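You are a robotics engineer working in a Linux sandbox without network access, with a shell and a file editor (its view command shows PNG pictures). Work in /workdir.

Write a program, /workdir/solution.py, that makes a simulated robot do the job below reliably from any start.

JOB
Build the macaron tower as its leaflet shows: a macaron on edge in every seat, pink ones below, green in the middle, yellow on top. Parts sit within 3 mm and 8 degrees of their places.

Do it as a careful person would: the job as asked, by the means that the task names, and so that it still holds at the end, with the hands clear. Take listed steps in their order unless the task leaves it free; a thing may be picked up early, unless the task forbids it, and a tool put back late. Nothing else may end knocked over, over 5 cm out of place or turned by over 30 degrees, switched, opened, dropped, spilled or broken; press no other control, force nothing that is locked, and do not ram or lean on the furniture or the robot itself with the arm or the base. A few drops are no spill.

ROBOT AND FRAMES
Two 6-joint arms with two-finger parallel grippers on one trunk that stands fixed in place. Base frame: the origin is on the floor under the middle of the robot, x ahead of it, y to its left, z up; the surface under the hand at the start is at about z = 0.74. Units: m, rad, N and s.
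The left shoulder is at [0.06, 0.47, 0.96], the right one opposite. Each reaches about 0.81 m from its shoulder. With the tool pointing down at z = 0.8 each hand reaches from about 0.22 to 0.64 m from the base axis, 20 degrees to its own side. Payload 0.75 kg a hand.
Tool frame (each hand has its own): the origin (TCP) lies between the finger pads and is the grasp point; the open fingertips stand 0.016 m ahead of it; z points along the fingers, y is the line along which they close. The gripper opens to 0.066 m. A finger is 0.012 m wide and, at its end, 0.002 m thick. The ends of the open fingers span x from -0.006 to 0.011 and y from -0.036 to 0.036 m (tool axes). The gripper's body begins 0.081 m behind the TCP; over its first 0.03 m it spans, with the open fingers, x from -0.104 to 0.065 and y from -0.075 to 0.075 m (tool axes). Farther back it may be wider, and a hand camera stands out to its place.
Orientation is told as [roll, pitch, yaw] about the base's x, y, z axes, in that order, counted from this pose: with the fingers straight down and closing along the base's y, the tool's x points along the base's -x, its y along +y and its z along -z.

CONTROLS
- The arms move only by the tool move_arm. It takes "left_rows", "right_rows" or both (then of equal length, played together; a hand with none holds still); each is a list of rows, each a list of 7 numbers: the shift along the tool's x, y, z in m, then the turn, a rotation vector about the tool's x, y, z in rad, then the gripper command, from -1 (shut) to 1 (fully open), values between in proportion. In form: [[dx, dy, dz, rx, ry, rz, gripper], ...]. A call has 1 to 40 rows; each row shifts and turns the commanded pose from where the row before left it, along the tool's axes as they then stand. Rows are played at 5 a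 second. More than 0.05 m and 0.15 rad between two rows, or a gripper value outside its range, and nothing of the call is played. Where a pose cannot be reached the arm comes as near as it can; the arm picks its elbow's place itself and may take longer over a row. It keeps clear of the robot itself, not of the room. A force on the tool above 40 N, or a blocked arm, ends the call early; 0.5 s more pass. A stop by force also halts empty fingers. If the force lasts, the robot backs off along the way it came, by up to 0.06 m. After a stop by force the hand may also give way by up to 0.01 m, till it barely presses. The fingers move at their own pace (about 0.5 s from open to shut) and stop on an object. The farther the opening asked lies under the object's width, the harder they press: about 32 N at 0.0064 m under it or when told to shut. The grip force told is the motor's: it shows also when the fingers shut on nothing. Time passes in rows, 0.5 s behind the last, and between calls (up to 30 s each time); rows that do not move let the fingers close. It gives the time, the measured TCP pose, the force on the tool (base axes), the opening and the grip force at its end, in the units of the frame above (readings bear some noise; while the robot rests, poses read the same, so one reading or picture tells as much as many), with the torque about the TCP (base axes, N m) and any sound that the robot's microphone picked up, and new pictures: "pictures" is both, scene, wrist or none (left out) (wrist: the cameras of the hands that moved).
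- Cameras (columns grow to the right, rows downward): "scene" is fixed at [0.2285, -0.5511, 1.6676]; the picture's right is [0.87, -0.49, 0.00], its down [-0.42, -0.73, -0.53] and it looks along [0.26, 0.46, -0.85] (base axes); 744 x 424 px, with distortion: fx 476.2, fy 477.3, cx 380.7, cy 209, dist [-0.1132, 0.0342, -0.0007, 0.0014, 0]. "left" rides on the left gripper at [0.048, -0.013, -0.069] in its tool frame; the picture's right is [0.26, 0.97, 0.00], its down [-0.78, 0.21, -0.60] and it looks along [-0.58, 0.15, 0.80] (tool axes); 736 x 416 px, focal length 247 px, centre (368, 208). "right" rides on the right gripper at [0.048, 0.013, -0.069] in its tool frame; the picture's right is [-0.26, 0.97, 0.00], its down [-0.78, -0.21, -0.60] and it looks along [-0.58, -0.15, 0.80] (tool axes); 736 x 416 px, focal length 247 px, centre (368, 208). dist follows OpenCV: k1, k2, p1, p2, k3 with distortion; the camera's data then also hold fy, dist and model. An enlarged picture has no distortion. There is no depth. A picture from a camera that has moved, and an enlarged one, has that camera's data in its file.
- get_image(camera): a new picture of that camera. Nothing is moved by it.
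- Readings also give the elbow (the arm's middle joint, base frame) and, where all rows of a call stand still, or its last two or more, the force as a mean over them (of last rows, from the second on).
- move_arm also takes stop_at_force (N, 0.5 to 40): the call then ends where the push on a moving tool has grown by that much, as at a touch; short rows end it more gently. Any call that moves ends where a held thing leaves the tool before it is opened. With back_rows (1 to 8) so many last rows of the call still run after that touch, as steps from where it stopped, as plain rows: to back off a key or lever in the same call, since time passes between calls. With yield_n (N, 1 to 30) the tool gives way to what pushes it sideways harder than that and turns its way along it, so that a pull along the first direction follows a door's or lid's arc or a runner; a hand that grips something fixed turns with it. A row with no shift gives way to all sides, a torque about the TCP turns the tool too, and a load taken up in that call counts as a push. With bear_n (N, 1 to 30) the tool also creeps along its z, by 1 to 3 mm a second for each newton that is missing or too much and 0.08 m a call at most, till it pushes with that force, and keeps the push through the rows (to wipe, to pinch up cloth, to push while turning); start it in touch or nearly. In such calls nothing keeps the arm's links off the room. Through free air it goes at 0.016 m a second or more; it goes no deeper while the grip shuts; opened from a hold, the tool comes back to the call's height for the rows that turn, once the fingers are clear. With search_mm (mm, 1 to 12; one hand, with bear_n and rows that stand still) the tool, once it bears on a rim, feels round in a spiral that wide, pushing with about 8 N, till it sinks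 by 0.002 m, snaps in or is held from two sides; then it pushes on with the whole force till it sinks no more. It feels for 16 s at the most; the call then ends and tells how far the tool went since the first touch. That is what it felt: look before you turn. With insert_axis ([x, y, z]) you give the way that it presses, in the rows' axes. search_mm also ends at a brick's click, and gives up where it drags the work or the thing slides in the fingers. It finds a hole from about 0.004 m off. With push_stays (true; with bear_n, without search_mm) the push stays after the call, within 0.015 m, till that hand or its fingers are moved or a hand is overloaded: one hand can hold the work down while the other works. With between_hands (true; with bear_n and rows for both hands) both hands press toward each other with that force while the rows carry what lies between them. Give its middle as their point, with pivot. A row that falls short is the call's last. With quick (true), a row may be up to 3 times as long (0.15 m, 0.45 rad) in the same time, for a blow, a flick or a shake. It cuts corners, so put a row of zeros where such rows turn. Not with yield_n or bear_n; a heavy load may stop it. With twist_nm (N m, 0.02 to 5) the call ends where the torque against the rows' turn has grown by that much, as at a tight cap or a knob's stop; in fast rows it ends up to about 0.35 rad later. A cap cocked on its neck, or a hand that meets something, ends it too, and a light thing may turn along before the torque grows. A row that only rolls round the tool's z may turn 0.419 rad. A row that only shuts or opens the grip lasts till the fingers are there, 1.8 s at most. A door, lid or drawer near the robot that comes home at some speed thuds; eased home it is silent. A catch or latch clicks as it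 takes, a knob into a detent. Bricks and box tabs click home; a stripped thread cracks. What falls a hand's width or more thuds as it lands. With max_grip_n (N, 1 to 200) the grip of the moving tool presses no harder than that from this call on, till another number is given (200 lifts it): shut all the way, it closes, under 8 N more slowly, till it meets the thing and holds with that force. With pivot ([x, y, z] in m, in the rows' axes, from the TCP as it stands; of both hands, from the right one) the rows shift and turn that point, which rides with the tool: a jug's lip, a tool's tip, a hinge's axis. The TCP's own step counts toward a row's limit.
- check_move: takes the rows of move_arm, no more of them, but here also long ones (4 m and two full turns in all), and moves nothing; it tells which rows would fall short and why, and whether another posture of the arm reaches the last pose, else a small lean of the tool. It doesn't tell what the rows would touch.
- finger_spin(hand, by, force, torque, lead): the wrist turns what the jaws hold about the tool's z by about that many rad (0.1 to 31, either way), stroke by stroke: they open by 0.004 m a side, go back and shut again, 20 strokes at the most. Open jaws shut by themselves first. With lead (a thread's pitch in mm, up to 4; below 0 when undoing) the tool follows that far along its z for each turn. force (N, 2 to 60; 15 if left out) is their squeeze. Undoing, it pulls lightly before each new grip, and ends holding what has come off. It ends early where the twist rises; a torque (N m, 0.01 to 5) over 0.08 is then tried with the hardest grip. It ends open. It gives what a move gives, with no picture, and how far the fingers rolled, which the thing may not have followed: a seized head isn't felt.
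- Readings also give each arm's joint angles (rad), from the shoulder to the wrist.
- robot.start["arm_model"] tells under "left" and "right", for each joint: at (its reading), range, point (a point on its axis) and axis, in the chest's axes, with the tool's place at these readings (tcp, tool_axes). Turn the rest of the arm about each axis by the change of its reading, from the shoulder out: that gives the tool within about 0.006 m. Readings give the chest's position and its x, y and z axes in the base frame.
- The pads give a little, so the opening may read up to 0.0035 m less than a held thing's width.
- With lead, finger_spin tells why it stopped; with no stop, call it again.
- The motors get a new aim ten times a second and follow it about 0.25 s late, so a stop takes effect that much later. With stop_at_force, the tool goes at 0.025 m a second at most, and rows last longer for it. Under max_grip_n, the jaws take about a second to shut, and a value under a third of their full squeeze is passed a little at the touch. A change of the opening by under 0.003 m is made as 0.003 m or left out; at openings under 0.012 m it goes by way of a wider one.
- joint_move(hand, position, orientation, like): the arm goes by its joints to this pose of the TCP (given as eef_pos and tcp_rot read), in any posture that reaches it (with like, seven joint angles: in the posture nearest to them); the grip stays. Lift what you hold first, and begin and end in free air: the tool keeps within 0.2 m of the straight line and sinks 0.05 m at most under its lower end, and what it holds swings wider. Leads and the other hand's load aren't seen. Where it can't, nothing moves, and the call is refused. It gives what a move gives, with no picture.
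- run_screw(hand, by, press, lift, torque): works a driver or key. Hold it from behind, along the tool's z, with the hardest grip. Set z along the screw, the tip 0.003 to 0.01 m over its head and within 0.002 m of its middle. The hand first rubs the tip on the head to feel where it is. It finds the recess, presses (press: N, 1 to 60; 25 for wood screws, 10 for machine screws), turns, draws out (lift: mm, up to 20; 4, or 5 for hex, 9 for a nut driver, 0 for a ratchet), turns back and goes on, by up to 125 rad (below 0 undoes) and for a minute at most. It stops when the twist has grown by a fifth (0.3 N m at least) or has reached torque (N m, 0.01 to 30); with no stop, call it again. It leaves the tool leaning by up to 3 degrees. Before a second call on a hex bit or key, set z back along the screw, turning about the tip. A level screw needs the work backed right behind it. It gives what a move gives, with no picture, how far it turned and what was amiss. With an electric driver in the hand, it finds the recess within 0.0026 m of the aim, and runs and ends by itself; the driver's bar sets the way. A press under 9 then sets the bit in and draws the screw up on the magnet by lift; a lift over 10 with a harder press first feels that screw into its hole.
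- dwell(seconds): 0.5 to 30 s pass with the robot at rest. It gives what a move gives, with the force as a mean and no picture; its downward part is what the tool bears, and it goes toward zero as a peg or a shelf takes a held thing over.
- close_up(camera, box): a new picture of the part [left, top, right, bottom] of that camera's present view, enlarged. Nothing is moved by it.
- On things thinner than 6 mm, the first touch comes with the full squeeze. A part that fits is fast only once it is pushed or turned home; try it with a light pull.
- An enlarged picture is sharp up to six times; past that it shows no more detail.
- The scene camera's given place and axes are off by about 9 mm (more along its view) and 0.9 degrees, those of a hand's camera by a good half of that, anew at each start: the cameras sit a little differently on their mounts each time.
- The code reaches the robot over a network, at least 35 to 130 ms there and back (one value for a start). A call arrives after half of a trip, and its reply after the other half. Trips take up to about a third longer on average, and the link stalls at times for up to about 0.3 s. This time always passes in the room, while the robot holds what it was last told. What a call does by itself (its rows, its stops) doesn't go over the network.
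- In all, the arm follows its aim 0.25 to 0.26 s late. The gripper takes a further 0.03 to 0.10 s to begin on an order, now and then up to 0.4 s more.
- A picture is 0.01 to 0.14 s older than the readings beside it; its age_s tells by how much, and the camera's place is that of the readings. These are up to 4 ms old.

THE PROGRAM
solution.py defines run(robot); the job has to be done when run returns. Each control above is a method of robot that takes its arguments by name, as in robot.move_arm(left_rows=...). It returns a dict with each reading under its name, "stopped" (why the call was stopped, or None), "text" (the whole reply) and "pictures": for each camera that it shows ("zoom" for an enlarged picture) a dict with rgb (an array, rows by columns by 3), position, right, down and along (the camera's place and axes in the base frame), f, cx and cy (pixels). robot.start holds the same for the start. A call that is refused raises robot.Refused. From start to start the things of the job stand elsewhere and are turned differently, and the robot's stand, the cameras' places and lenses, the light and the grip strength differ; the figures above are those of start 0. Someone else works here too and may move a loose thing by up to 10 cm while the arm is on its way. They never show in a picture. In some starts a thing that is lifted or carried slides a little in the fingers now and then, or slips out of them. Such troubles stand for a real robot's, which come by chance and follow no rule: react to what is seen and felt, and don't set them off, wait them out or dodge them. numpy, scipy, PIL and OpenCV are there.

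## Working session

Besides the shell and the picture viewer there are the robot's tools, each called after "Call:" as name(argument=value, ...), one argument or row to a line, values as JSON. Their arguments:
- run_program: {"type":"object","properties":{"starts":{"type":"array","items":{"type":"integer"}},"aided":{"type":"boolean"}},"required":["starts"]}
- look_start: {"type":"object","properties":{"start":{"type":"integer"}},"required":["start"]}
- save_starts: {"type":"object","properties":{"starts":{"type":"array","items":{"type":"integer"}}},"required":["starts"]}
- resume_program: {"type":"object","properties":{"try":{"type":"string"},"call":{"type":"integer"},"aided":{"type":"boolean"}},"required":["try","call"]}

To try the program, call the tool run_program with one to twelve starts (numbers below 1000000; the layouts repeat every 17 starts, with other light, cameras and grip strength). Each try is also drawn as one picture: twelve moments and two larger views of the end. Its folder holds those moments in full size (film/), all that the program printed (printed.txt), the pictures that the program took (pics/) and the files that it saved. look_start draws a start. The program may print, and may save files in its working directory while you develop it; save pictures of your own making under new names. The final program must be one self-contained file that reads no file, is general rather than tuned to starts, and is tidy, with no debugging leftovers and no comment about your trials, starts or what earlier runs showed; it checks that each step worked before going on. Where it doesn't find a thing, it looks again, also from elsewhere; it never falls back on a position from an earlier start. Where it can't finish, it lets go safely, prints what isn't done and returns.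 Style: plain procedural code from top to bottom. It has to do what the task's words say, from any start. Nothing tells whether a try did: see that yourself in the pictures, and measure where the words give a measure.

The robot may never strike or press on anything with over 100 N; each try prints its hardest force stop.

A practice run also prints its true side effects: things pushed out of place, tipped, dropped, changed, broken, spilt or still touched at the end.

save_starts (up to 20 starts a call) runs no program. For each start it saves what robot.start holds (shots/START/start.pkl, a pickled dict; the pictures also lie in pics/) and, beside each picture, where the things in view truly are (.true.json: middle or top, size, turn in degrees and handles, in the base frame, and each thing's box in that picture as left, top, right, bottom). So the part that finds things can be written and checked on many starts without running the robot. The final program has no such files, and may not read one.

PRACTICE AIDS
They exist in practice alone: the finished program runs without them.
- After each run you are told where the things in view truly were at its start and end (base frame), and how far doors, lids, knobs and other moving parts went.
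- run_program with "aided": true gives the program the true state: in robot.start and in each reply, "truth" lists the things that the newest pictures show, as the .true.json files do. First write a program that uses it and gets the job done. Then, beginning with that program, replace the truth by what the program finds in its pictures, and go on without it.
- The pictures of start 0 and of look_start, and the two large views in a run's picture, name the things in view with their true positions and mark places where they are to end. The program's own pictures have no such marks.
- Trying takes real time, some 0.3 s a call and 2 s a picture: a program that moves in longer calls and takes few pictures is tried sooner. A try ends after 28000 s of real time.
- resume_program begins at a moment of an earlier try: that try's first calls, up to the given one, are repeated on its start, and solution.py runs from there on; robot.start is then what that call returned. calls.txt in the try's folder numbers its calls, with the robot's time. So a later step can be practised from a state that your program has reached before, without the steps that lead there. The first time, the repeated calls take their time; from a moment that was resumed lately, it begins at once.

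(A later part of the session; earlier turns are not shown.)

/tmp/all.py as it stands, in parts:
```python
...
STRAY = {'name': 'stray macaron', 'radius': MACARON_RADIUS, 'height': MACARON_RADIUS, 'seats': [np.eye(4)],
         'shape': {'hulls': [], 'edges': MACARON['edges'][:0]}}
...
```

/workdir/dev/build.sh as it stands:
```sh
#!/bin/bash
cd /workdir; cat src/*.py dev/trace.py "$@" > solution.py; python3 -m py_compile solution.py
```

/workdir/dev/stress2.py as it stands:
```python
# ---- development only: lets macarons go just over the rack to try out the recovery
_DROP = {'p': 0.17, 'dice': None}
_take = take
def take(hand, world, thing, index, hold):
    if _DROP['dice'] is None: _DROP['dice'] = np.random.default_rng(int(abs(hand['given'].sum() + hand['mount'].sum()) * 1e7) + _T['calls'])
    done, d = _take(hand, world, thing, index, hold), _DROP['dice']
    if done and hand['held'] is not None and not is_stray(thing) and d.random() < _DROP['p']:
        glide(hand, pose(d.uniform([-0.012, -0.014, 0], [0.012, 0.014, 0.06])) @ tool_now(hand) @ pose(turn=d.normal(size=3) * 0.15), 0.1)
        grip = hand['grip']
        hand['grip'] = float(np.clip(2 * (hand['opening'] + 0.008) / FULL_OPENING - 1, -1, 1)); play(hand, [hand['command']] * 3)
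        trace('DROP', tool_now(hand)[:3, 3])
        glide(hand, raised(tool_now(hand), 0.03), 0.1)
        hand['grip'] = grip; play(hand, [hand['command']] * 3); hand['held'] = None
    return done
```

Call:
run_program(
  starts=[17,18,19,20,21,22,23,24],
  aided=true,
)

```text
start 17: the program ran to its end; ended at 925 s after 607 calls; force stops 0; side effects: none; picture: runs/037_start17/film.png
truly, at the start (base frame, m): tower base middle [0.624, -0.096, 0.78], turned 93.0 degrees; middle tier middle [0.73, 0.193, 0.774], turned -57.0 degrees; top tier middle [0.683, -0.309, 0.779], turned -111.0 degrees; macaron middle [0.441, 0.192, 0.768], turned -152.0 degrees; macaron middle [0.491, 0.1, 0.768], turned -152.0 degrees; macaron middle [0.506, 0.168, 0.768], turned -152.0 degrees; macaron middle [0.522, 0.236, 0.768], turned -151.0 degrees; macaron middle [0.547, 0.19, 0.768], turned -151.0 degrees; macaron middle [0.443, -0.386, 0.768], turned -143.0 degrees; macaron middle [0.449, -0.317, 0.768], turned -143.0 degrees; macaron middle [0.511, -0.4, 0.768], turned -143.0 degrees; macaron middle [0.548, -0.373, 0.768], turned -143.0 degrees; macaron middle [0.466, 0.146, 0.768], turned -152.0 degrees; macaron middle [0.531, 0.122, 0.768], turned -152.0 degrees; macaron middle [0.571, 0.144, 0.768], turned -152.0 degrees; macaron middle [0.412, -0.344, 0.768], turned -143.0 degrees
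truly, at the end (base frame, m): tower base middle [0.34, -0.034, 0.78], turned 98.0 degrees; middle tier middle [0.73, 0.193, 0.774], turned -57.0 degrees; top tier middle [0.683, -0.309, 0.779], turned -111.0 degrees; macaron middle [0.342, 0.044, 0.779], turned -80.0 degrees; macaron middle [0.364, -0.108, 0.778], turned -169.0 degrees; macaron middle [0.292, 0.027, 0.778], turned 135.0 degrees; macaron middle [0.522, 0.236, 0.768], turned -157.0 degrees; macaron middle [0.546, 0.19, 0.768], turned -152.0 degrees; macaron middle [0.311, -0.107, 0.779], turned -87.0 degrees; macaron middle [0.448, -0.317, 0.768], turned -143.0 degrees; macaron middle [0.406, -0.075, 0.778], turned -109.0 degrees; macaron middle [0.547, -0.373, 0.768], turned -143.0 degrees; macaron middle [0.465, 0.147, 0.768], turned -152.0 degrees; macaron middle [0.53, 0.123, 0.768], turned 25.0 degrees; macaron middle [0.571, 0.144, 0.768], turned 24.0 degrees; macaron middle [0.412, -0.344, 0.768], turned -143.0 degrees
Not done: the pink macarons, the middle tier, the green macarons, the top tier, the yellow macarons.
real 1244 s, cpu 228 s

start 18: the program ran to its end; ended at 1037 s after 681 calls; force stops 0; side effects: none; picture: runs/037_start18/film.png
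truly, at the start (base frame, m): tower base middle [0.379, -0.075, 0.78], turned 71.0 degrees; middle tier middle [0.718, 0.164, 0.774], turned -72.0 degrees; top tier middle [0.673, -0.334, 0.779], turned -107.0 degrees; macaron middle [0.46, 0.226, 0.768], turned -166.0 degrees; macaron middle [0.484, 0.125, 0.768], turned -167.0 degrees; macaron middle [0.517, 0.186, 0.768], turned -166.0 degrees; macaron middle [0.549, 0.247, 0.768], turned -166.0 degrees; macaron middle [0.562, 0.197, 0.768], turned -166.0 degrees; macaron middle [0.465, -0.367, 0.768], turned -176.0 degrees; macaron middle [0.507, -0.312, 0.768], turned -176.0 degrees; macaron middle [0.514, -0.416, 0.768], turned -176.0 degrees; macaron middle [0.56, -0.413, 0.768], turned -176.0 degrees; macaron middle [0.472, 0.175, 0.768], turned -166.0 degrees; macaron middle [0.529, 0.135, 0.768], turned -166.0 degrees; macaron middle [0.574, 0.146, 0.768], turned -166.0 degrees; macaron middle [0.461, -0.315, 0.768], turned -176.0 degrees
truly, at the end (base frame, m): tower base middle [0.35, -0.018, 0.78], turned 70.0 degrees; middle tier middle [0.718, 0.164, 0.774], turned -72.0 degrees; top tier middle [0.673, -0.334, 0.779], turned -107.0 degrees; macaron middle [0.389, 0.049, 0.779], turned -18.0 degrees; macaron middle [0.337, 0.059, 0.779], turned -174.0 degrees; macaron middle [0.389, -0.086, 0.779], turned -10.0 degrees; macaron middle [0.55, 0.247, 0.768], turned -167.0 degrees; macaron middle [0.562, 0.197, 0.768], turned 13.0 degrees; macaron middle [0.336, -0.094, 0.778], turned -101.0 degrees; macaron middle [0.507, -0.312, 0.768], turned -132.0 degrees; macaron middle [0.29, -0.067, 0.778], turned 126.0 degrees; macaron middle [0.56, -0.413, 0.768], turned -132.0 degrees; macaron middle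 [0.461, -0.315, 0.768], turned -132.0 degrees; macaron middle [0.51, -0.364, 0.768], turned -132.0 degrees; macaron middle [0.556, -0.361, 0.768], turned -132.0 degrees; macaron middle [0.505, 0.237, 0.768], turned -166.0 degrees
Not done: the pink macarons, the middle tier, the green macarons, the top tier, the yellow macarons.
real 1373 s, cpu 287 s

start 19: the program ran to its end; ended at 748 s after 501 calls; force stops 0; side effects: none; picture: runs/037_start19/film.png
truly, at the start (base frame, m): tower base middle [0.364, -0.013, 0.78], turned -103.0 degrees; middle tier middle [0.694, 0.295, 0.774], turned 144.0 degrees; top tier middle [0.637, -0.168, 0.779], turned -116.0 degrees; macaron middle [0.383, 0.292, 0.768], turned -178.0 degrees; macaron middle [0.386, 0.188, 0.768], turned -179.0 degrees; macaron middle [0.43, 0.242, 0.768], turned -178.0 degrees; macaron middle [0.475, 0.295, 0.768], turned -178.0 degrees; macaron middle [0.476, 0.243, 0.768], turned -178.0 degrees; macaron middle [0.413, -0.266, 0.768], turned 168.0 degrees; macaron middle [0.469, -0.225, 0.768], turned 168.0 degrees; macaron middle [0.448, -0.327, 0.768], turned 168.0 degrees; macaron middle [0.493, -0.336, 0.768], turned 168.0 degrees; macaron middle [0.384, 0.24, 0.768], turned -178.0 degrees; macaron middle [0.432, 0.19, 0.768], turned -178.0 degrees; macaron middle [0.478, 0.191, 0.768], turned -178.0 degrees; macaron middle [0.424, -0.215, 0.768], turned 168.0 degrees
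truly, at the end (base frame, m): tower base middle [0.364, -0.013, 0.78], turned -103.0 degrees; middle tier middle [0.694, 0.295, 0.774], turned 144.0 degrees; top tier middle [0.637, -0.168, 0.779], turned -116.0 degrees; macaron middle [0.317, 0.049, 0.778], turned -150.0 degrees; macaron middle [0.368, 0.065, 0.778], turned 11.0 degrees; macaron middle [0.417, 0.044, 0.779], turned 130.0 degrees; macaron middle [0.475, 0.295, 0.768], turned -179.0 degrees; macaron middle [0.477, 0.243, 0.768], turned -179.0 degrees; macaron middle [0.387, -0.087, 0.779], turned -152.0 degrees; macaron middle [0.469, -0.225, 0.768], turned -13.0 degrees; macaron middle [0.334, -0.084, 0.778], turned -36.0 degrees; macaron middle [0.493, -0.336, 0.768], turned -12.0 degrees; macaron middle [0.385, 0.24, 0.768], turned -179.0 degrees; macaron middle [0.432, 0.19, 0.768], turned -179.0 degrees; macaron middle [0.478, 0.191, 0.768], turned -179.0 degrees; macaron middle [0.424, -0.215, 0.768], turned -13.0 degrees
Not done: the pink macarons, the middle tier, the green macarons, the top tier, the yellow macarons.
real 1047 s, cpu 190 s

start 20: the program ran to its end; ended at 866 s after 574 calls; force stops 0; side effects: none; picture: runs/037_start20/film.png
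truly, at the start (base frame, m): tower base middle [0.512, -0.006, 0.78], turned -116.0 degrees; middle tier middle [0.744, 0.269, 0.774], turned -1.0 degrees; top tier middle [0.647, -0.24, 0.779], turned -102.0 degrees; macaron middle [0.422, 0.313, 0.768], turned 175.0 degrees; macaron middle [0.413, 0.21, 0.768], turned 175.0 degrees; macaron middle [0.463, 0.257, 0.768], turned 175.0 degrees; macaron middle [0.514, 0.305, 0.768], turned 175.0 degrees; macaron middle [0.509, 0.253, 0.768], turned 175.0 degrees; macaron middle [0.435, -0.268, 0.768], turned 170.0 degrees; macaron middle [0.49, -0.225, 0.768], turned 170.0 degrees; macaron middle [0.472, -0.327, 0.768], turned 170.0 degrees; macaron middle [0.517, -0.335, 0.768], turned 170.0 degrees; macaron middle [0.418, 0.262, 0.768], turned 175.0 degrees; macaron middle [0.459, 0.206, 0.768], turned 175.0 degrees; macaron middle [0.504, 0.201, 0.768], turned 175.0 degrees; macaron middle [0.445, -0.217, 0.768], turned 170.0 degrees
truly, at the end (base frame, m): tower base middle [0.345, -0.012, 0.78], turned -115.0 degrees; middle tier middle [0.744, 0.269, 0.774], turned -1.0 degrees; top tier middle [0.647, -0.24, 0.779], turned -102.0 degrees; macaron middle [0.312, 0.058, 0.778], turned -155.0 degrees; macaron middle [0.364, 0.063, 0.778], turned 158.0 degrees; macaron middle [0.408, 0.033, 0.779], turned -30.0 degrees; macaron middle [0.514, 0.305, 0.768], turned 159.0 degrees; macaron middle [0.509, 0.253, 0.768], turned 159.0 degrees; macaron middle [0.352, -0.09, 0.779], turned 4.0 degrees; macaron middle [0.49, -0.225, 0.768], turned -162.0 degrees; macaron middle [0.3, -0.075, 0.778], turned 159.0 degrees; macaron middle [0.418, 0.262, 0.768], turned 159.0 degrees; macaron middle [0.459, 0.206,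 0.768], turned 159.0 degrees; macaron middle [0.445, -0.217, 0.768], turned -162.0 degrees; macaron middle [0.481, -0.276, 0.768], turned -162.0 degrees; macaron middle [0.468, 0.309, 0.768], turned 159.0 degrees
Not done: the pink macarons, the middle tier, the green macarons, the top tier, the yellow macarons.
real 1203 s, cpu 234 s

start 21: the program ran to its end; ended at 801 s after 531 calls; force stops 0; side effects: none; picture: runs/037_start21/film.png
truly, at the start (base frame, m): tower base middle [0.535, 0.028, 0.78], turned 102.0 degrees; middle tier middle [0.739, 0.259, 0.774], turned 90.0 degrees; top tier middle [0.616, -0.228, 0.779], turned -131.0 degrees; macaron middle [0.384, 0.33, 0.768], turned 169.0 degrees; macaron middle [0.364, 0.228, 0.768], turned 169.0 degrees; macaron middle [0.419, 0.271, 0.768], turned 169.0 degrees; macaron middle [0.474, 0.313, 0.768], turned 169.0 degrees; macaron middle [0.464, 0.262, 0.768], turned 169.0 degrees; macaron middle [0.392, -0.273, 0.768], turned -170.0 degrees; macaron middle [0.428, -0.214, 0.768], turned -170.0 degrees; macaron middle [0.446, -0.316, 0.768], turned -170.0 degrees; macaron middle [0.491, -0.309, 0.768], turned -170.0 degrees; macaron middle [0.374, 0.279, 0.768], turned 169.0 degrees; macaron middle [0.41, 0.22, 0.768], turned 169.0 degrees; macaron middle [0.455, 0.211, 0.768], turned 169.0 degrees; macaron middle [0.383, -0.222, 0.768], turned -170.0 degrees
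truly, at the end (base frame, m): tower base middle [0.344, 0.005, 0.78], turned 109.0 degrees; middle tier middle [0.739, 0.259, 0.774], turned 90.0 degrees; top tier middle [0.616, -0.228, 0.779], turned -131.0 degrees; macaron middle [0.385, 0.071, 0.779], turned 145.0 degrees; macaron middle [0.333, 0.081, 0.779], turned 174.0 degrees; macaron middle [0.286, 0.056, 0.779], turned 150.0 degrees; macaron middle [0.474, 0.313, 0.768], turned 170.0 degrees; macaron middle [0.418, 0.03, 0.779], turned 28.0 degrees; macaron middle [0.329, -0.071, 0.779], turned -17.0 degrees; macaron middle [0.428, -0.214, 0.768], turned -130.0 degrees; macaron middle [0.382, -0.064, 0.778], turned 57.0 degrees; macaron middle [0.491, -0.309, 0.768], turned -130.0 degrees; macaron middle [0.374, 0.279, 0.768], turned -10.0 degrees; macaron middle [0.41, 0.219, 0.768], turned -10.0 degrees; macaron middle [0.455, 0.211, 0.768], turned -10.0 degrees; macaron middle [0.383, -0.222, 0.768], turned -130.0 degrees
Not done: the pink macarons, the middle tier, the green macarons, the top tier, the yellow macarons.
real 1144 s, cpu 223 s

start 22: the program ran to its end; ended at 977 s after 685 calls; force stops 0; side effects: none; picture: runs/037_start22/film.png
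truly, at the start (base frame, m): tower base middle [0.422, 0.065, 0.78], turned 63.0 degrees; middle tier middle [0.758, 0.362, 0.774], turned -45.0 degrees; top tier middle [0.661, -0.202, 0.779], turned 88.0 degrees; macaron middle [0.493, 0.401, 0.768], turned 176.0 degrees; macaron middle [0.486, 0.297, 0.768], turned 176.0 degrees; macaron middle [0.535, 0.346, 0.768], turned 176.0 degrees; macaron middle [0.585, 0.395, 0.768], turned 176.0 degrees; macaron middle [0.581, 0.343, 0.768], turned 176.0 degrees; macaron middle [0.464, -0.233, 0.768], turned 175.0 degrees; macaron middle [0.514, -0.185, 0.768], turned 175.0 degrees; macaron middle [0.505, -0.288, 0.768], turned 175.0 degrees; macaron middle [0.551, -0.292, 0.768], turned 175.0 degrees; macaron middle [0.489, 0.349, 0.768], turned 176.0 degrees; macaron middle [0.532, 0.294, 0.768], turned 176.0 degrees; macaron middle [0.578, 0.291, 0.768], turned 176.0 degrees; macaron middle [0.468, -0.181, 0.768], turned 175.0 degrees
truly, at the end (base frame, m): tower base middle [0.355, 0.015, 0.78], turned 61.0 degrees; middle tier middle [0.758, 0.362, 0.774], turned -45.0 degrees; top tier middle [0.661, -0.202, 0.779], turned 88.0 degrees; macaron middle [0.404, 0.075, 0.778], turned 137.0 degrees; macaron middle [0.353, 0.093, 0.779], turned -23.0 degrees; macaron middle [0.304, 0.074, 0.779], turned 95.0 degrees; macaron middle [0.584, 0.395, 0.768], turned 178.0 degrees; macaron middle [0.581, 0.343, 0.768], turned 178.0 degrees; macaron middle [0.329, -0.058, 0.778], turned -47.0 degrees; macaron middle [0.514, -0.185, 0.768], turned 180.0 degrees; macaron middle [0.382, -0.058, 0.779], turned -128.0 degrees; macaron middle [0.551, -0.292, 0.768], turned -172.0 degrees; macaron middle [0.489, 0.349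, 0.768], turned 176.0 degrees; macaron middle [0.532, 0.294, 0.768], turned 178.0 degrees; macaron middle [0.578, 0.291, 0.768], turned 178.0 degrees; macaron middle [0.468, -0.181, 0.768], turned -180.0 degrees
Not done: the pink macarons, the middle tier, the green macarons, the top tier, the yellow macarons.
real 1305 s, cpu 242 s

start 23: the program ran to its end; ended at 1028 s after 676 calls; force stops 0; side effects: none; picture: runs/037_start23/film.png
truly, at the start (base frame, m): tower base middle [0.556, -0.035, 0.78], turned 112.0 degrees; middle tier middle [0.775, 0.236, 0.774], turned -98.0 degrees; top tier middle [0.684, -0.322, 0.779], turned 69.0 degrees; macaron middle [0.454, 0.29, 0.768], turned 180.0 degrees; macaron middle [0.454, 0.186, 0.768], turned 180.0 degrees; macaron middle [0.5, 0.238, 0.768], turned 180.0 degrees; macaron middle [0.546, 0.29, 0.768], turned 180.0 degrees; macaron middle [0.546, 0.238, 0.768], turned 180.0 degrees; macaron middle [0.407, -0.287, 0.768], turned 158.0 degrees; macaron middle [0.469, -0.256, 0.768], turned 158.0 degrees; macaron middle [0.43, -0.352, 0.768], turned 158.0 degrees; macaron middle [0.473, -0.369, 0.768], turned 158.0 degrees; macaron middle [0.454, 0.238, 0.768], turned 180.0 degrees; macaron middle [0.5, 0.186, 0.768], turned 180.0 degrees; macaron middle [0.546, 0.186, 0.768], turned 180.0 degrees; macaron middle [0.426, -0.239, 0.768], turned 158.0 degrees
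truly, at the end (base frame, m): tower base middle [0.341, 0.002, 0.78], turned 115.0 degrees; middle tier middle [0.775, 0.236, 0.774], turned -98.0 degrees; top tier middle [0.684, -0.322, 0.779], turned 69.0 degrees; macaron middle [0.374, 0.073, 0.779], turned 112.0 degrees; macaron middle [0.321, 0.077, 0.779], turned 30.0 degrees; macaron middle [0.386, -0.061, 0.778], turned -172.0 degrees; macaron middle [0.546, 0.29, 0.768], turned -180.0 degrees; macaron middle [0.546, 0.238, 0.768], turned -180.0 degrees; macaron middle [0.335, -0.075, 0.778], turned 172.0 degrees; macaron middle [0.469, -0.256, 0.768], turned -170.0 degrees; macaron middle [0.287, -0.052, 0.778], turned -38.0 degrees; macaron middle [0.473, -0.369, 0.768], turned -170.0 degrees; macaron middle [0.5, 0.186, 0.768], turned -180.0 degrees; macaron middle [0.546, 0.186, 0.768], turned -180.0 degrees; macaron middle [0.426, -0.239, 0.768], turned -22.0 degrees; macaron middle [0.45, -0.304, 0.768], turned -170.0 degrees
Not done: the pink macarons, the middle tier, the green macarons, the top tier, the yellow macarons.
real 1357 s, cpu 248 s

start 24: the program ran to its end; ended at 907 s after 643 calls; force stops 0; side effects: none; picture: runs/037_start24/film.png
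truly, at the start (base frame, m): tower base middle [0.414, -0.11, 0.78], turned 168.0 degrees; middle tier middle [0.699, 0.169, 0.774], turned -66.0 degrees; top tier middle [0.68, -0.373, 0.779], turned 78.0 degrees; macaron middle [0.462, 0.228, 0.768], turned 179.0 degrees; macaron middle [0.46, 0.124, 0.768], turned 179.0 degrees; macaron middle [0.507, 0.175, 0.768], turned 179.0 degrees; macaron middle [0.554, 0.226, 0.768], turned 179.0 degrees; macaron middle [0.553, 0.174, 0.768], turned 179.0 degrees; macaron middle [0.397, -0.346, 0.768], turned -176.0 degrees; macaron middle [0.439, -0.29, 0.768], turned -176.0 degrees; macaron middle [0.447, -0.394, 0.768], turned -176.0 degrees; macaron middle [0.493, -0.391, 0.768], turned -176.0 degrees; macaron middle [0.461, 0.176, 0.768], turned 179.0 degrees; macaron middle [0.506, 0.123, 0.768], turned 179.0 degrees; macaron middle [0.552, 0.122, 0.768], turned 179.0 degrees; macaron middle [0.394, -0.294, 0.768], turned -176.0 degrees
truly, at the end (base frame, m): tower base middle [0.337, -0.004, 0.78], turned 170.0 degrees; middle tier middle [0.699, 0.169, 0.774], turned -66.0 degrees; top tier middle [0.68, -0.373, 0.779], turned 78.0 degrees; macaron middle [0.35, 0.073, 0.778], turned -159.0 degrees; macaron middle [0.351, -0.08, 0.779], turned 26.0 degrees; macaron middle [0.554, 0.226, 0.768], turned 177.0 degrees; macaron middle [0.396, 0.046, 0.778], turned -50.0 degrees; macaron middle [0.299, -0.071, 0.779], turned 174.0 degrees; macaron middle [0.439, -0.29, 0.768], turned -158.0 degrees; macaron middle [0.397, -0.053, 0.779], turned 160.0 degrees; macaron middle [0.493, -0.39, 0.768], turned -158.0 degrees; macaron middle [0.461, 0.176, 0.768], turned -1.0 degrees; macaron middle [0.506, 0.123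, 0.768], turned -1.0 degrees; macaron middle [0.552, 0.122, 0.768], turned -1.0 degrees; macaron middle [0.394, -0.294, 0.768], turned -158.0 degrees; macaron middle [0.443, -0.342, 0.768], turned -158.0 degrees
Not done: the pink macarons, the middle tier, the green macarons, the top tier, the yellow macarons.
real 1232 s, cpu 236 s
```

```bash
cd /workdir; cat > dev/ev3.sh <<'E'
#!/bin/bash
for r in "$@"; do echo "=== $r"; awk '/ touch /{t=$0; next} t!=""{print "      last", t; t=""} /DROP| plan [a-z]* [1-9]| target [sr]|FAILED|BLOCKED|BADLY|left the tool|force/{print} /STRAY\?/{if ($(NF-2)>0.45) print}' /workdir/runs/$r/log.txt | sed -E 's/ +/ /g' | cut -c1-110; done
E
chmod +x dev/ev3.sh; dev/ev3.sh 037_start{17,18,19,20,21,22,23,24} | grep -E "===|target s|last|FAILED|BLOCKED|BADLY|left the|force|STRAY" | awk '/target s/{f=1} /===|FAILED|BLOCKED|BADLY|left the|force/{print; next} f{print} /STRAY/{f=0}'
```

```text
=== 037_start17
 114 221s target stray macaron 0 2.674 [ 0.3 -0.294 0.762] False 
 last 139 253s touch 0.01 [-0.001 0. -0.007] [0.1, -0.1, 7.2] 0.041 
 149 264s STRAY? [ 0.3 -0.293 0.755] [-0.867 -0.498 0.017] [ 0.03 -0.005] 0.737 0.2204 v033
 251 421s target stray macaron 0 3.011 [0.3 0.181 0.762] False 
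 last 268 445s touch 0.008 [ 0.001 -0.002 -0.006] [-2.5, 0.4, 7.6] 0.041 
 278 457s STRAY? [0.298 0.188 0.758] [-0.485 -0.875 -0.003] [ 0.03 -0.003] 0.7285 0.193 v064
 459 719s target stray macaron 0 3.016 [0.3 0.17 0.762] False 
 last 474 742s touch 0.004 [ 0.002 -0.002 -0.001] [-5.0, 2.5, 7.3] 0.041 
 484 754s STRAY? [0.301 0.177 0.756] [-0.49 -0.872 -0.001] [ 0.03 -0.004] 0.7305 0.1762 v116
=== 037_start18
 350 570s BLOCKED [-3.6 -1.3 2.5 | 0.3 -0.7 -0.3] 
 362 584s target stray macaron 0 10.54 [ 0.3 -0.295 0.754] True 
 last 376 603s touch 0.01 [-0. -0.001 -0.007] [-1.8, -2.5, 10.1] 0.0409 
 386 612s STRAY? [ 0.299 -0.299 0.752] [-0. -0. 1.] [0.03 0. ] 0.7611 0.7611 v097
 409 653s target stray macaron 0 2.974 [ 0.3 -0.295 0.762] False 
 last 427 679s touch 0.01 [-0. 0. -0.008] [-4.7, -2.9, 7.1] 0.0409 
 437 689s STRAY? [ 0.304 -0.3 0.758] [-0.87 -0.492 0.028] [ 0.03 -0.003] 0.7472 0.203 v106
 459 724s !!! stopped in row 3 (right hand): the held thing left the tool; the commanded pose is now the measu
 459 724s TAKE FAILED True 
 579 889s !!! stopped in row 3 (right hand): the held thing left the tool; the commanded pose is now the measu
 579 889s TAKE FAILED True 
 607 936s target stray macaron 0 2.974 [ 0.3 -0.295 0.762] False 
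 last 624 962s touch 0.012 [-0. 0. -0.009] [-1.7, -1.7, 7.8] 0.0409 
 634 971s STRAY? [ 0.302 -0.299 0.758] [-0.869 -0.493 0.028] [ 0.03 -0.003] 0.7469 0.2177 v155
=== 037_start19
 332 502s target stray macaron 0 3.473 [0.55 0.048 0.762] False 
 last 347 526s touch 0.012 [ 0.001 -0. -0.01 ] [-2.3, 1.8, 6.0] 0.041 
 357 538s STRAY? [0.557 0.053 0.756] [-0.06 0.998 0.003] [ 0.03 -0.005] 0.7378 0.2719 v101
 367 555s TAKE FAILED False 
 378 574s TAKE FAILED False 
=== 037_start20
 168 284s target stray macaron 0 2.989 [0.3 0.26 0.762] False 
 last 189 315s touch 0.016 [-0. -0.001 -0.015] [-3.9, 1.1, 7.1] 0.0409 
 199 326s STRAY? [0.306 0.254 0.759] [-0.491 -0.87 0.048] [ 0.03 -0.002] 0.7286 0.1709 v052
 296 469s target stray macaron 0 3.277 [ 0.3 -0.276 0.762] False 
 last 314 498s touch 0.014 [ 0.001 0.001 -0.012] [-1.5, -1.5, 7.0] 0.0409 
 324 511s STRAY? [ 0.309 -0.27 0.759] [-0.03 -0.999 0.021] [ 0.03 -0.002] 0.7118 0.1746 v086
 414 652s target stray macaron 0 2.983 [0.3 0.26 0.762] False 
 last 431 680s touch 0.016 [ 0.002 -0.001 -0.014] [-1.3, 0.8, 6.7] 0.0409 
 441 691s STRAY? [0.308 0.253 0.76 ] [-0.504 -0.862 0.051] [ 0.03 -0.001] 0.7304 0.1861 v117
=== 037_start21
 91 173s TAKE FAILED False 
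 185 328s BLOCKED [-3.2 2.9 -1.4 | -0.6 -0.3 0.5] 
 199 343s target stray macaron 0 3.22 [0.55 0.068 0.762] False 
 last 213 364s touch 0.002 [ 0.001 -0.001 0. ] [-2.4, 1.1, 2.6] 0.0412 
 223 376s STRAY? [0.548 0.068 0.762] [-0.015 1. 0.025] [0.03 0.001] 0.7653 0.2214 v056
 482 739s BADLY SEATED base 6 
=== 037_start22
 102 191s target stray macaron 0 2.676 [0.3 0.281 0.762] False 
 last 119 216s touch 0.008 [ 0. -0. -0.005] [-2.0, 0.8, 6.5] 0.041 
 129 226s STRAY? [0.299 0.284 0.764] [-0.858 0.513 0.026] [0.03 0.003] 0.7069 0.1861 v029
 254 398s target stray macaron 0 2.679 [0.3 0.276 0.762] False 
 last 271 425s touch 0.008 [ 0. -0. -0.006] [-3.1, 2.9, 5.4] 0.0409 
 281 434s STRAY? [0.298 0.279 0.765] [-0.837 0.547 0.029] [0.03 0.004] 0.6835 0.1706 v063
 489 724s target stray macaron 0 2.675 [0.3 0.283 0.762] False 
 last 507 750s touch 0.01 [ 0.001 0.001 -0.008] [-0.5, 1.1, 5.5] 0.041 
 517 760s STRAY? [0.299 0.286 0.764] [-0.872 0.489 0.026] [0.03 0.003] 0.6926 0.189 v123
=== 037_start23
 125 225s target stray macaron 0 2.979 [0.3 0.237 0.762] False 
 last 146 257s touch 0.016 [ 0. -0.001 -0.013] [-0.4, 0.0, 5.6] 0.0411 
 156 268s STRAY? [0.3 0.221 0.761] [-0.502 -0.864 0.035] [0.03 0. ] 0.7292 0.1673 v033
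 336 532s target stray macaron 0 2.924 [ 0.3 -0.24 0.762] False 
 last 356 560s touch 0.014 [ 0.001 0. -0.011] [-1.4, -1.5, 5.6] 0.0411 
 366 571s STRAY? [ 0.301 -0.245 0.76 ] [-0.866 -0.498 0.04 ] [ 0.03 -0.001] 0.7703 0.2102 v089
 475 736s target stray macaron 0 2.93 [ 0.3 -0.241 0.762] False 
 last 494 763s touch 0.012 [-0.001 -0. -0.009] [-2.6, -1.7, 7.1] 0.0408 
 504 773s STRAY? [ 0.298 -0.243 0.761] [-0.855 -0.518 0.033] [0.03 0. ] 0.7451 0.2204 v123
 603 924s target stray macaron 0 2.96 [ 0.3 -0.24 0.762] False 
 last 619 948s touch 0.006 [ 0. -0. -0.004] [-4.8, -5.1, 7.3] 0.0411 
 629 959s STRAY? [ 0.297 -0.243 0.762] [-0.874 -0.485 0.036] [0.03 0.001] 0.7325 0.2361 v156
=== 037_start24
 106 188s BLOCKED [-4.6 -0.2 -1.1 | 0.4 -0.8 -0.1] 
 114 198s target stray macaron 0 2.884 [ 0.5 -0.153 0.762] False 
 last 129 221s touch 0.004 [ 0.001 0.001 -0.001] [1.6, -1.0, 4.7] 0.0408 
 139 231s STRAY? [ 0.497 -0.156 0.759] [-0.518 0.854 -0.051] [ 0.03 -0.002] 0.7196 0.2089 v033
 488 701s target stray macaron 0 2.884 [ 0.5 -0.15 0.762] False 
 last 502 721s touch 0.002 [0.001 0.001 0. ] [-4.1, -3.1, 4.2] 0.0411 
 512 731s STRAY? [ 0.497 -0.151 0.761] [-0.524 0.851 0.028] [0.03 0. ] 0.7402 0.2101 v129
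```

```bash
cd /workdir; awk '$1>=357 && $1<=405' runs/037_start19/log.txt | cut -c1-150; echo; awk '$1>=437 && $1<=475' runs/037_start18/log.txt | cut -c1-150; echo;  awk '$1>=80 && $1<=105 || $1>=455 && $1<=495' runs/037_start21/log.txt | cut -c1-150
```

```text
 357  538s STRAY? [0.557 0.053 0.756] [-0.06   0.998  0.003] [ 0.03  -0.005] 0.7378 0.2719 v101
 357  538s ===== pink 6 6 2 
 357  538s MODE False 
 363  544s stray [-0.1 6.8 -5.8 | 3.6 -2.1 0.1] 0.7228 v102
 363  544s plan left 0 1.555 
 367  555s stray [31.1 -2.5 -33.1 | -0.3 -0.0 1.3] 0.6661 v103
 367  555s TAKE FAILED False 
 367  555s ===== pink 6 6 3 
 367  555s MODE False 
 374  562s stray [-31.1 3.2 33.0 | 0.4 0.0 -1.2] 0.6987 v104
 374  562s plan left 0 1.567 
 378  574s stray [31.4 -6.3 -33.5 | -0.9 -0.0 1.0] 0.683 v105
 378  574s TAKE FAILED False 
 378  574s ===== pink 6 6 4 
 378  574s MODE False 
 385  581s stray [-31.3 6.2 33.7 | 0.9 0.0 -1.0] 0.6969 v106
 385  581s plan left 8 1.709 
 389  593s stray [-6.1 -6.0 -0.7 | -0.8 0.0 -1.1] 0.7235 v107
 389  593s miss [-5.8 4.6 -114.1 | -0.2 1.2 -0.7] 
 392  597s stray [-0.3 -5.0 2.2 | 0.1 0.0 -0.1] 0.7367 v108
 392  597s miss [3.9 0.2 -4.6 | -0.0 0.2 0.3] 
 398  604s lined [0.9 0.5 0.0 | -0.1 -0.2 -0.3] 
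 400  604s stray [0.3 0.1 -0.2 | 0.1 -0.0 0.3] 0.7438 v109
 400  604s miss [0.7 0.3 -0.2 | 0.0 -0.4 -0.0] 
 402  608s end [-1.8 0.5 -0.8 | -0.2 -0.0 0.2] 
 403  610s grip 0.041 
 405  613s target base 1 0.5873 [0.42  0.048 0.779] False 

 437  689s STRAY? [ 0.304 -0.3    0.758] [-0.87  -0.492  0.028] [ 0.03  -0.003] 0.7472 0.203 v106
 437  689s ===== pink 6 6 3 
 437  689s MODE False 
 443  696s stray [5.9 0.7 -4.4 | -0.8 0.1 -0.5] 0.6899 v107
 443  696s plan right 0 0.8672 
 447  708s stray [-4.7 -6.6 4.1 | -0.4 -0.0 1.0] 0.6704 v108
 447  708s miss [-6.2 9.6 -89.9 | -0.4 -0.0 1.1] 
 450  711s stray [-2.7 2.6 1.0 | 0.6 0.0 0.5] 0.6178 v109
 450  711s miss [-2.0 -4.4 -4.7 | 0.5 -0.0 0.6] 
 452  714s lined [-0.1 -0.6 0.5 | 0.2 0.1 -0.3] 
 454  714s stray [-0.5 -0.3 0.1 | -0.0 -0.0 -0.0] 0.6334 v110
 454  714s miss [-0.6 -0.4 0.6 | 0.1 0.1 -0.3] 
 456  718s end [-0.4 0.7 0.5 | -0.1 -0.2 -0.3] 
 457  721s grip 0.0224 
 459  724s !!! stopped in row 3 (right hand): the held thing left the tool; the commanded pose is now the measured one ['stopped in row 3 (right hand)
 459  724s TAKE FAILED True 
 459  724s ===== pink 6 5 4 
 459  724s LOST [ 0.305 -0.296  0.778] 
 467  734s look base [-9.7 -10.7 7.9 | 2.1 -0.1 0.2] 0.6794 v111
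 467  734s look rack [0.6 -1.0 5.5 | -0.1 -0.1 0.0] 0.7288 v112
 467  734s patches v113
 468  734s STRAY? [ 0.333 -0.271  0.75 ] [0. 0. 1.] [ 0.03  -0.001] 0.7044 0.7044 v114
 468  734s ===== pink 6 6 4 
 468  734s MODE False 
 471  734s plan right 10 2.156 
 475  749s stray [1.5 -2.3 -6.6 | -0.0 0.0 -0.0] 0.7692 v115
 475  749s miss [18.0 -5.1 -118.4 | 0.1 0.2 0.5] 

  80  149s look base [0.2 -3.5 -1.1 | -0.2 0.1 0.1] 0.6872 v016
  80  149s look rack [1.1 0.5 2.0 | 0.2 0.1 0.1] 0.742 v017
  80  149s patches v018
  81  149s STRAY? [0.448 0.146 0.753] [-0. -0.  1.] [0.02  0.001] 0.7795 0.7795 v019
  81  149s ===== pink 9 9 1 
  81  149s MODE True 
  84  149s plan left 3 5.61 
  87  169s look rack [-3.0 -1.5 -0.9 | -0.4 0.2 -0.4] 0.7124 v020
  88  169s stray [3.1 -3.4 -1.3 | -0.0 -0.0 -0.0] 0.6114 v021
  88  169s miss [-21.0 -5.4 -135.1 | -0.4 -0.6 -0.7] 
  91  173s stray [-9.0 22.7 24.1 | 0.0 0.0 -0.0] 0.06188 v022
  91  173s TAKE FAILED False 
  91  173s ===== pink 9 8 2 
  91  173s LOST [0.463 0.148 0.767] 
  97  182s look base [0.1 -1.0 -1.1 | -0.4 -0.1 -0.0] 0.6648 v023
  97  182s look rack [1.4 1.3 2.0 | 0.5 0.3 0.5] 0.8052 v024
  97  182s patches v025
  98  182s STRAY? [0.482 0.105 0.752] [ 0. -0.  1.] [0.03 0.  ] 0.6989 0.6989 v026
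  98  182s ===== pink 9 9 2 
  98  182s MODE True 
 101  182s plan left 10 8.49 
 105  206s stray [-0.3 1.3 -0.2 | 0.0 -0.0 -0.0] 0.757 v027
 105  206s miss [11.2 -0.5 -116.3 | -0.2 -0.3 0.9] 
 458  709s lined [0.8 -0.3 -0.5 | -0.0 -0.1 0.1] 
 460  709s stray [-0.2 -0.3 -0.3 | -0.0 -0.0 0.0] 0.8682 v123
 460  709s miss [1.1 -0.0 -0.7 | -0.0 -0.1 0.1] 
 462  713s end [0.7 0.4 -0.2 | -0.1 0.0 0.4] 
 463  715s grip 0.0409 
 465  718s target base 6 7.194 [ 0.386 -0.067  0.779] False 
 467  723s look base [-6.8 7.1 11.7 | 2.3 2.7 1.4] 0.713 v124
 467  723s held [-0.3 0.4 0.0 | 0.4 -0.0 3.7] [0.004 0.    0.012] 0.8272 v125
 467  723s miss [-13.4 -2.7 -97.9 | -0.3 2.3 -3.9] 
 469  726s look base [-0.7 0.6 0.2 | -0.2 0.0 -0.3] 0.6939 v126
 469  726s held [-0.3 -0.1 0.0 | 0.0 0.0 1.7] [0.004 0.    0.012] 0.8654 v127
 469  726s miss [-3.3 0.1 -3.4 | -1.7 -0.1 -0.8] 
 475  732s lined [-0.2 0.6 0.7 | -0.1 0.0 -0.3] 
 476  732s look base [0.0 0.2 -0.0 | 0.1 0.0 -0.1] 0.6926 v128
 476  732s held [-0.3 0.0 -0.0 | -0.4 0.0 0.1] [0.004 0.    0.012] 0.8763 v129
 476  732s miss [-0.4 0.4 0.6 | -0.2 0.6 -0.5] 
 478  735s end [0.0 -0.3 0.3 | 0.2 0.1 0.0] 
 482  739s look base [0.2 0.3 0.2 | 0.2 0.0 0.2] 0.7232 v130
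 482  739s seated base 6 [0.2 -1.1 0.3 | 9.7 0.1 -5.9] 0.9 1 0.7595 v131
 482  739s BADLY SEATED base 6 
 482  739s ===== pink 5 4 2 
 482  739s LOST [ 0.377 -0.043  0.805] 
 488  746s look rack [-14.7 -1.8 4.0 | 0.2 2.4 1.1] 0.6464 v132
 488  746s look base [-4.3 -6.2 -5.6 | -0.7 -0.1 -1.2] 0.7395 v133
 488  746s patches v134
 489  746s STRAY? [ 0.382 -0.07   0.777] [-0.426  0.882 -0.201] [-0.     0.016] 0.7878 0.4285 v135
 489  746s seated base 6 [0.1 -0.3 -0.7 | 1.6 0.0 -0.2] 0.4 1 0.7835 v136
 489  746s ===== pink 4 4 2 
 489  746s MODE False 
 492  746s plan left 0 0.8618 
```

```bash
cd /workdir; sed -i "/trace('touch'/d" src/58_reaching.py; cp -r src bak/src_037; dev/build.sh dev/stress2.py; rm -f runs/037_*/v*.pkl runs/025_*/v*.pkl; du -sh runs
```

```text
1.9G	runs
```

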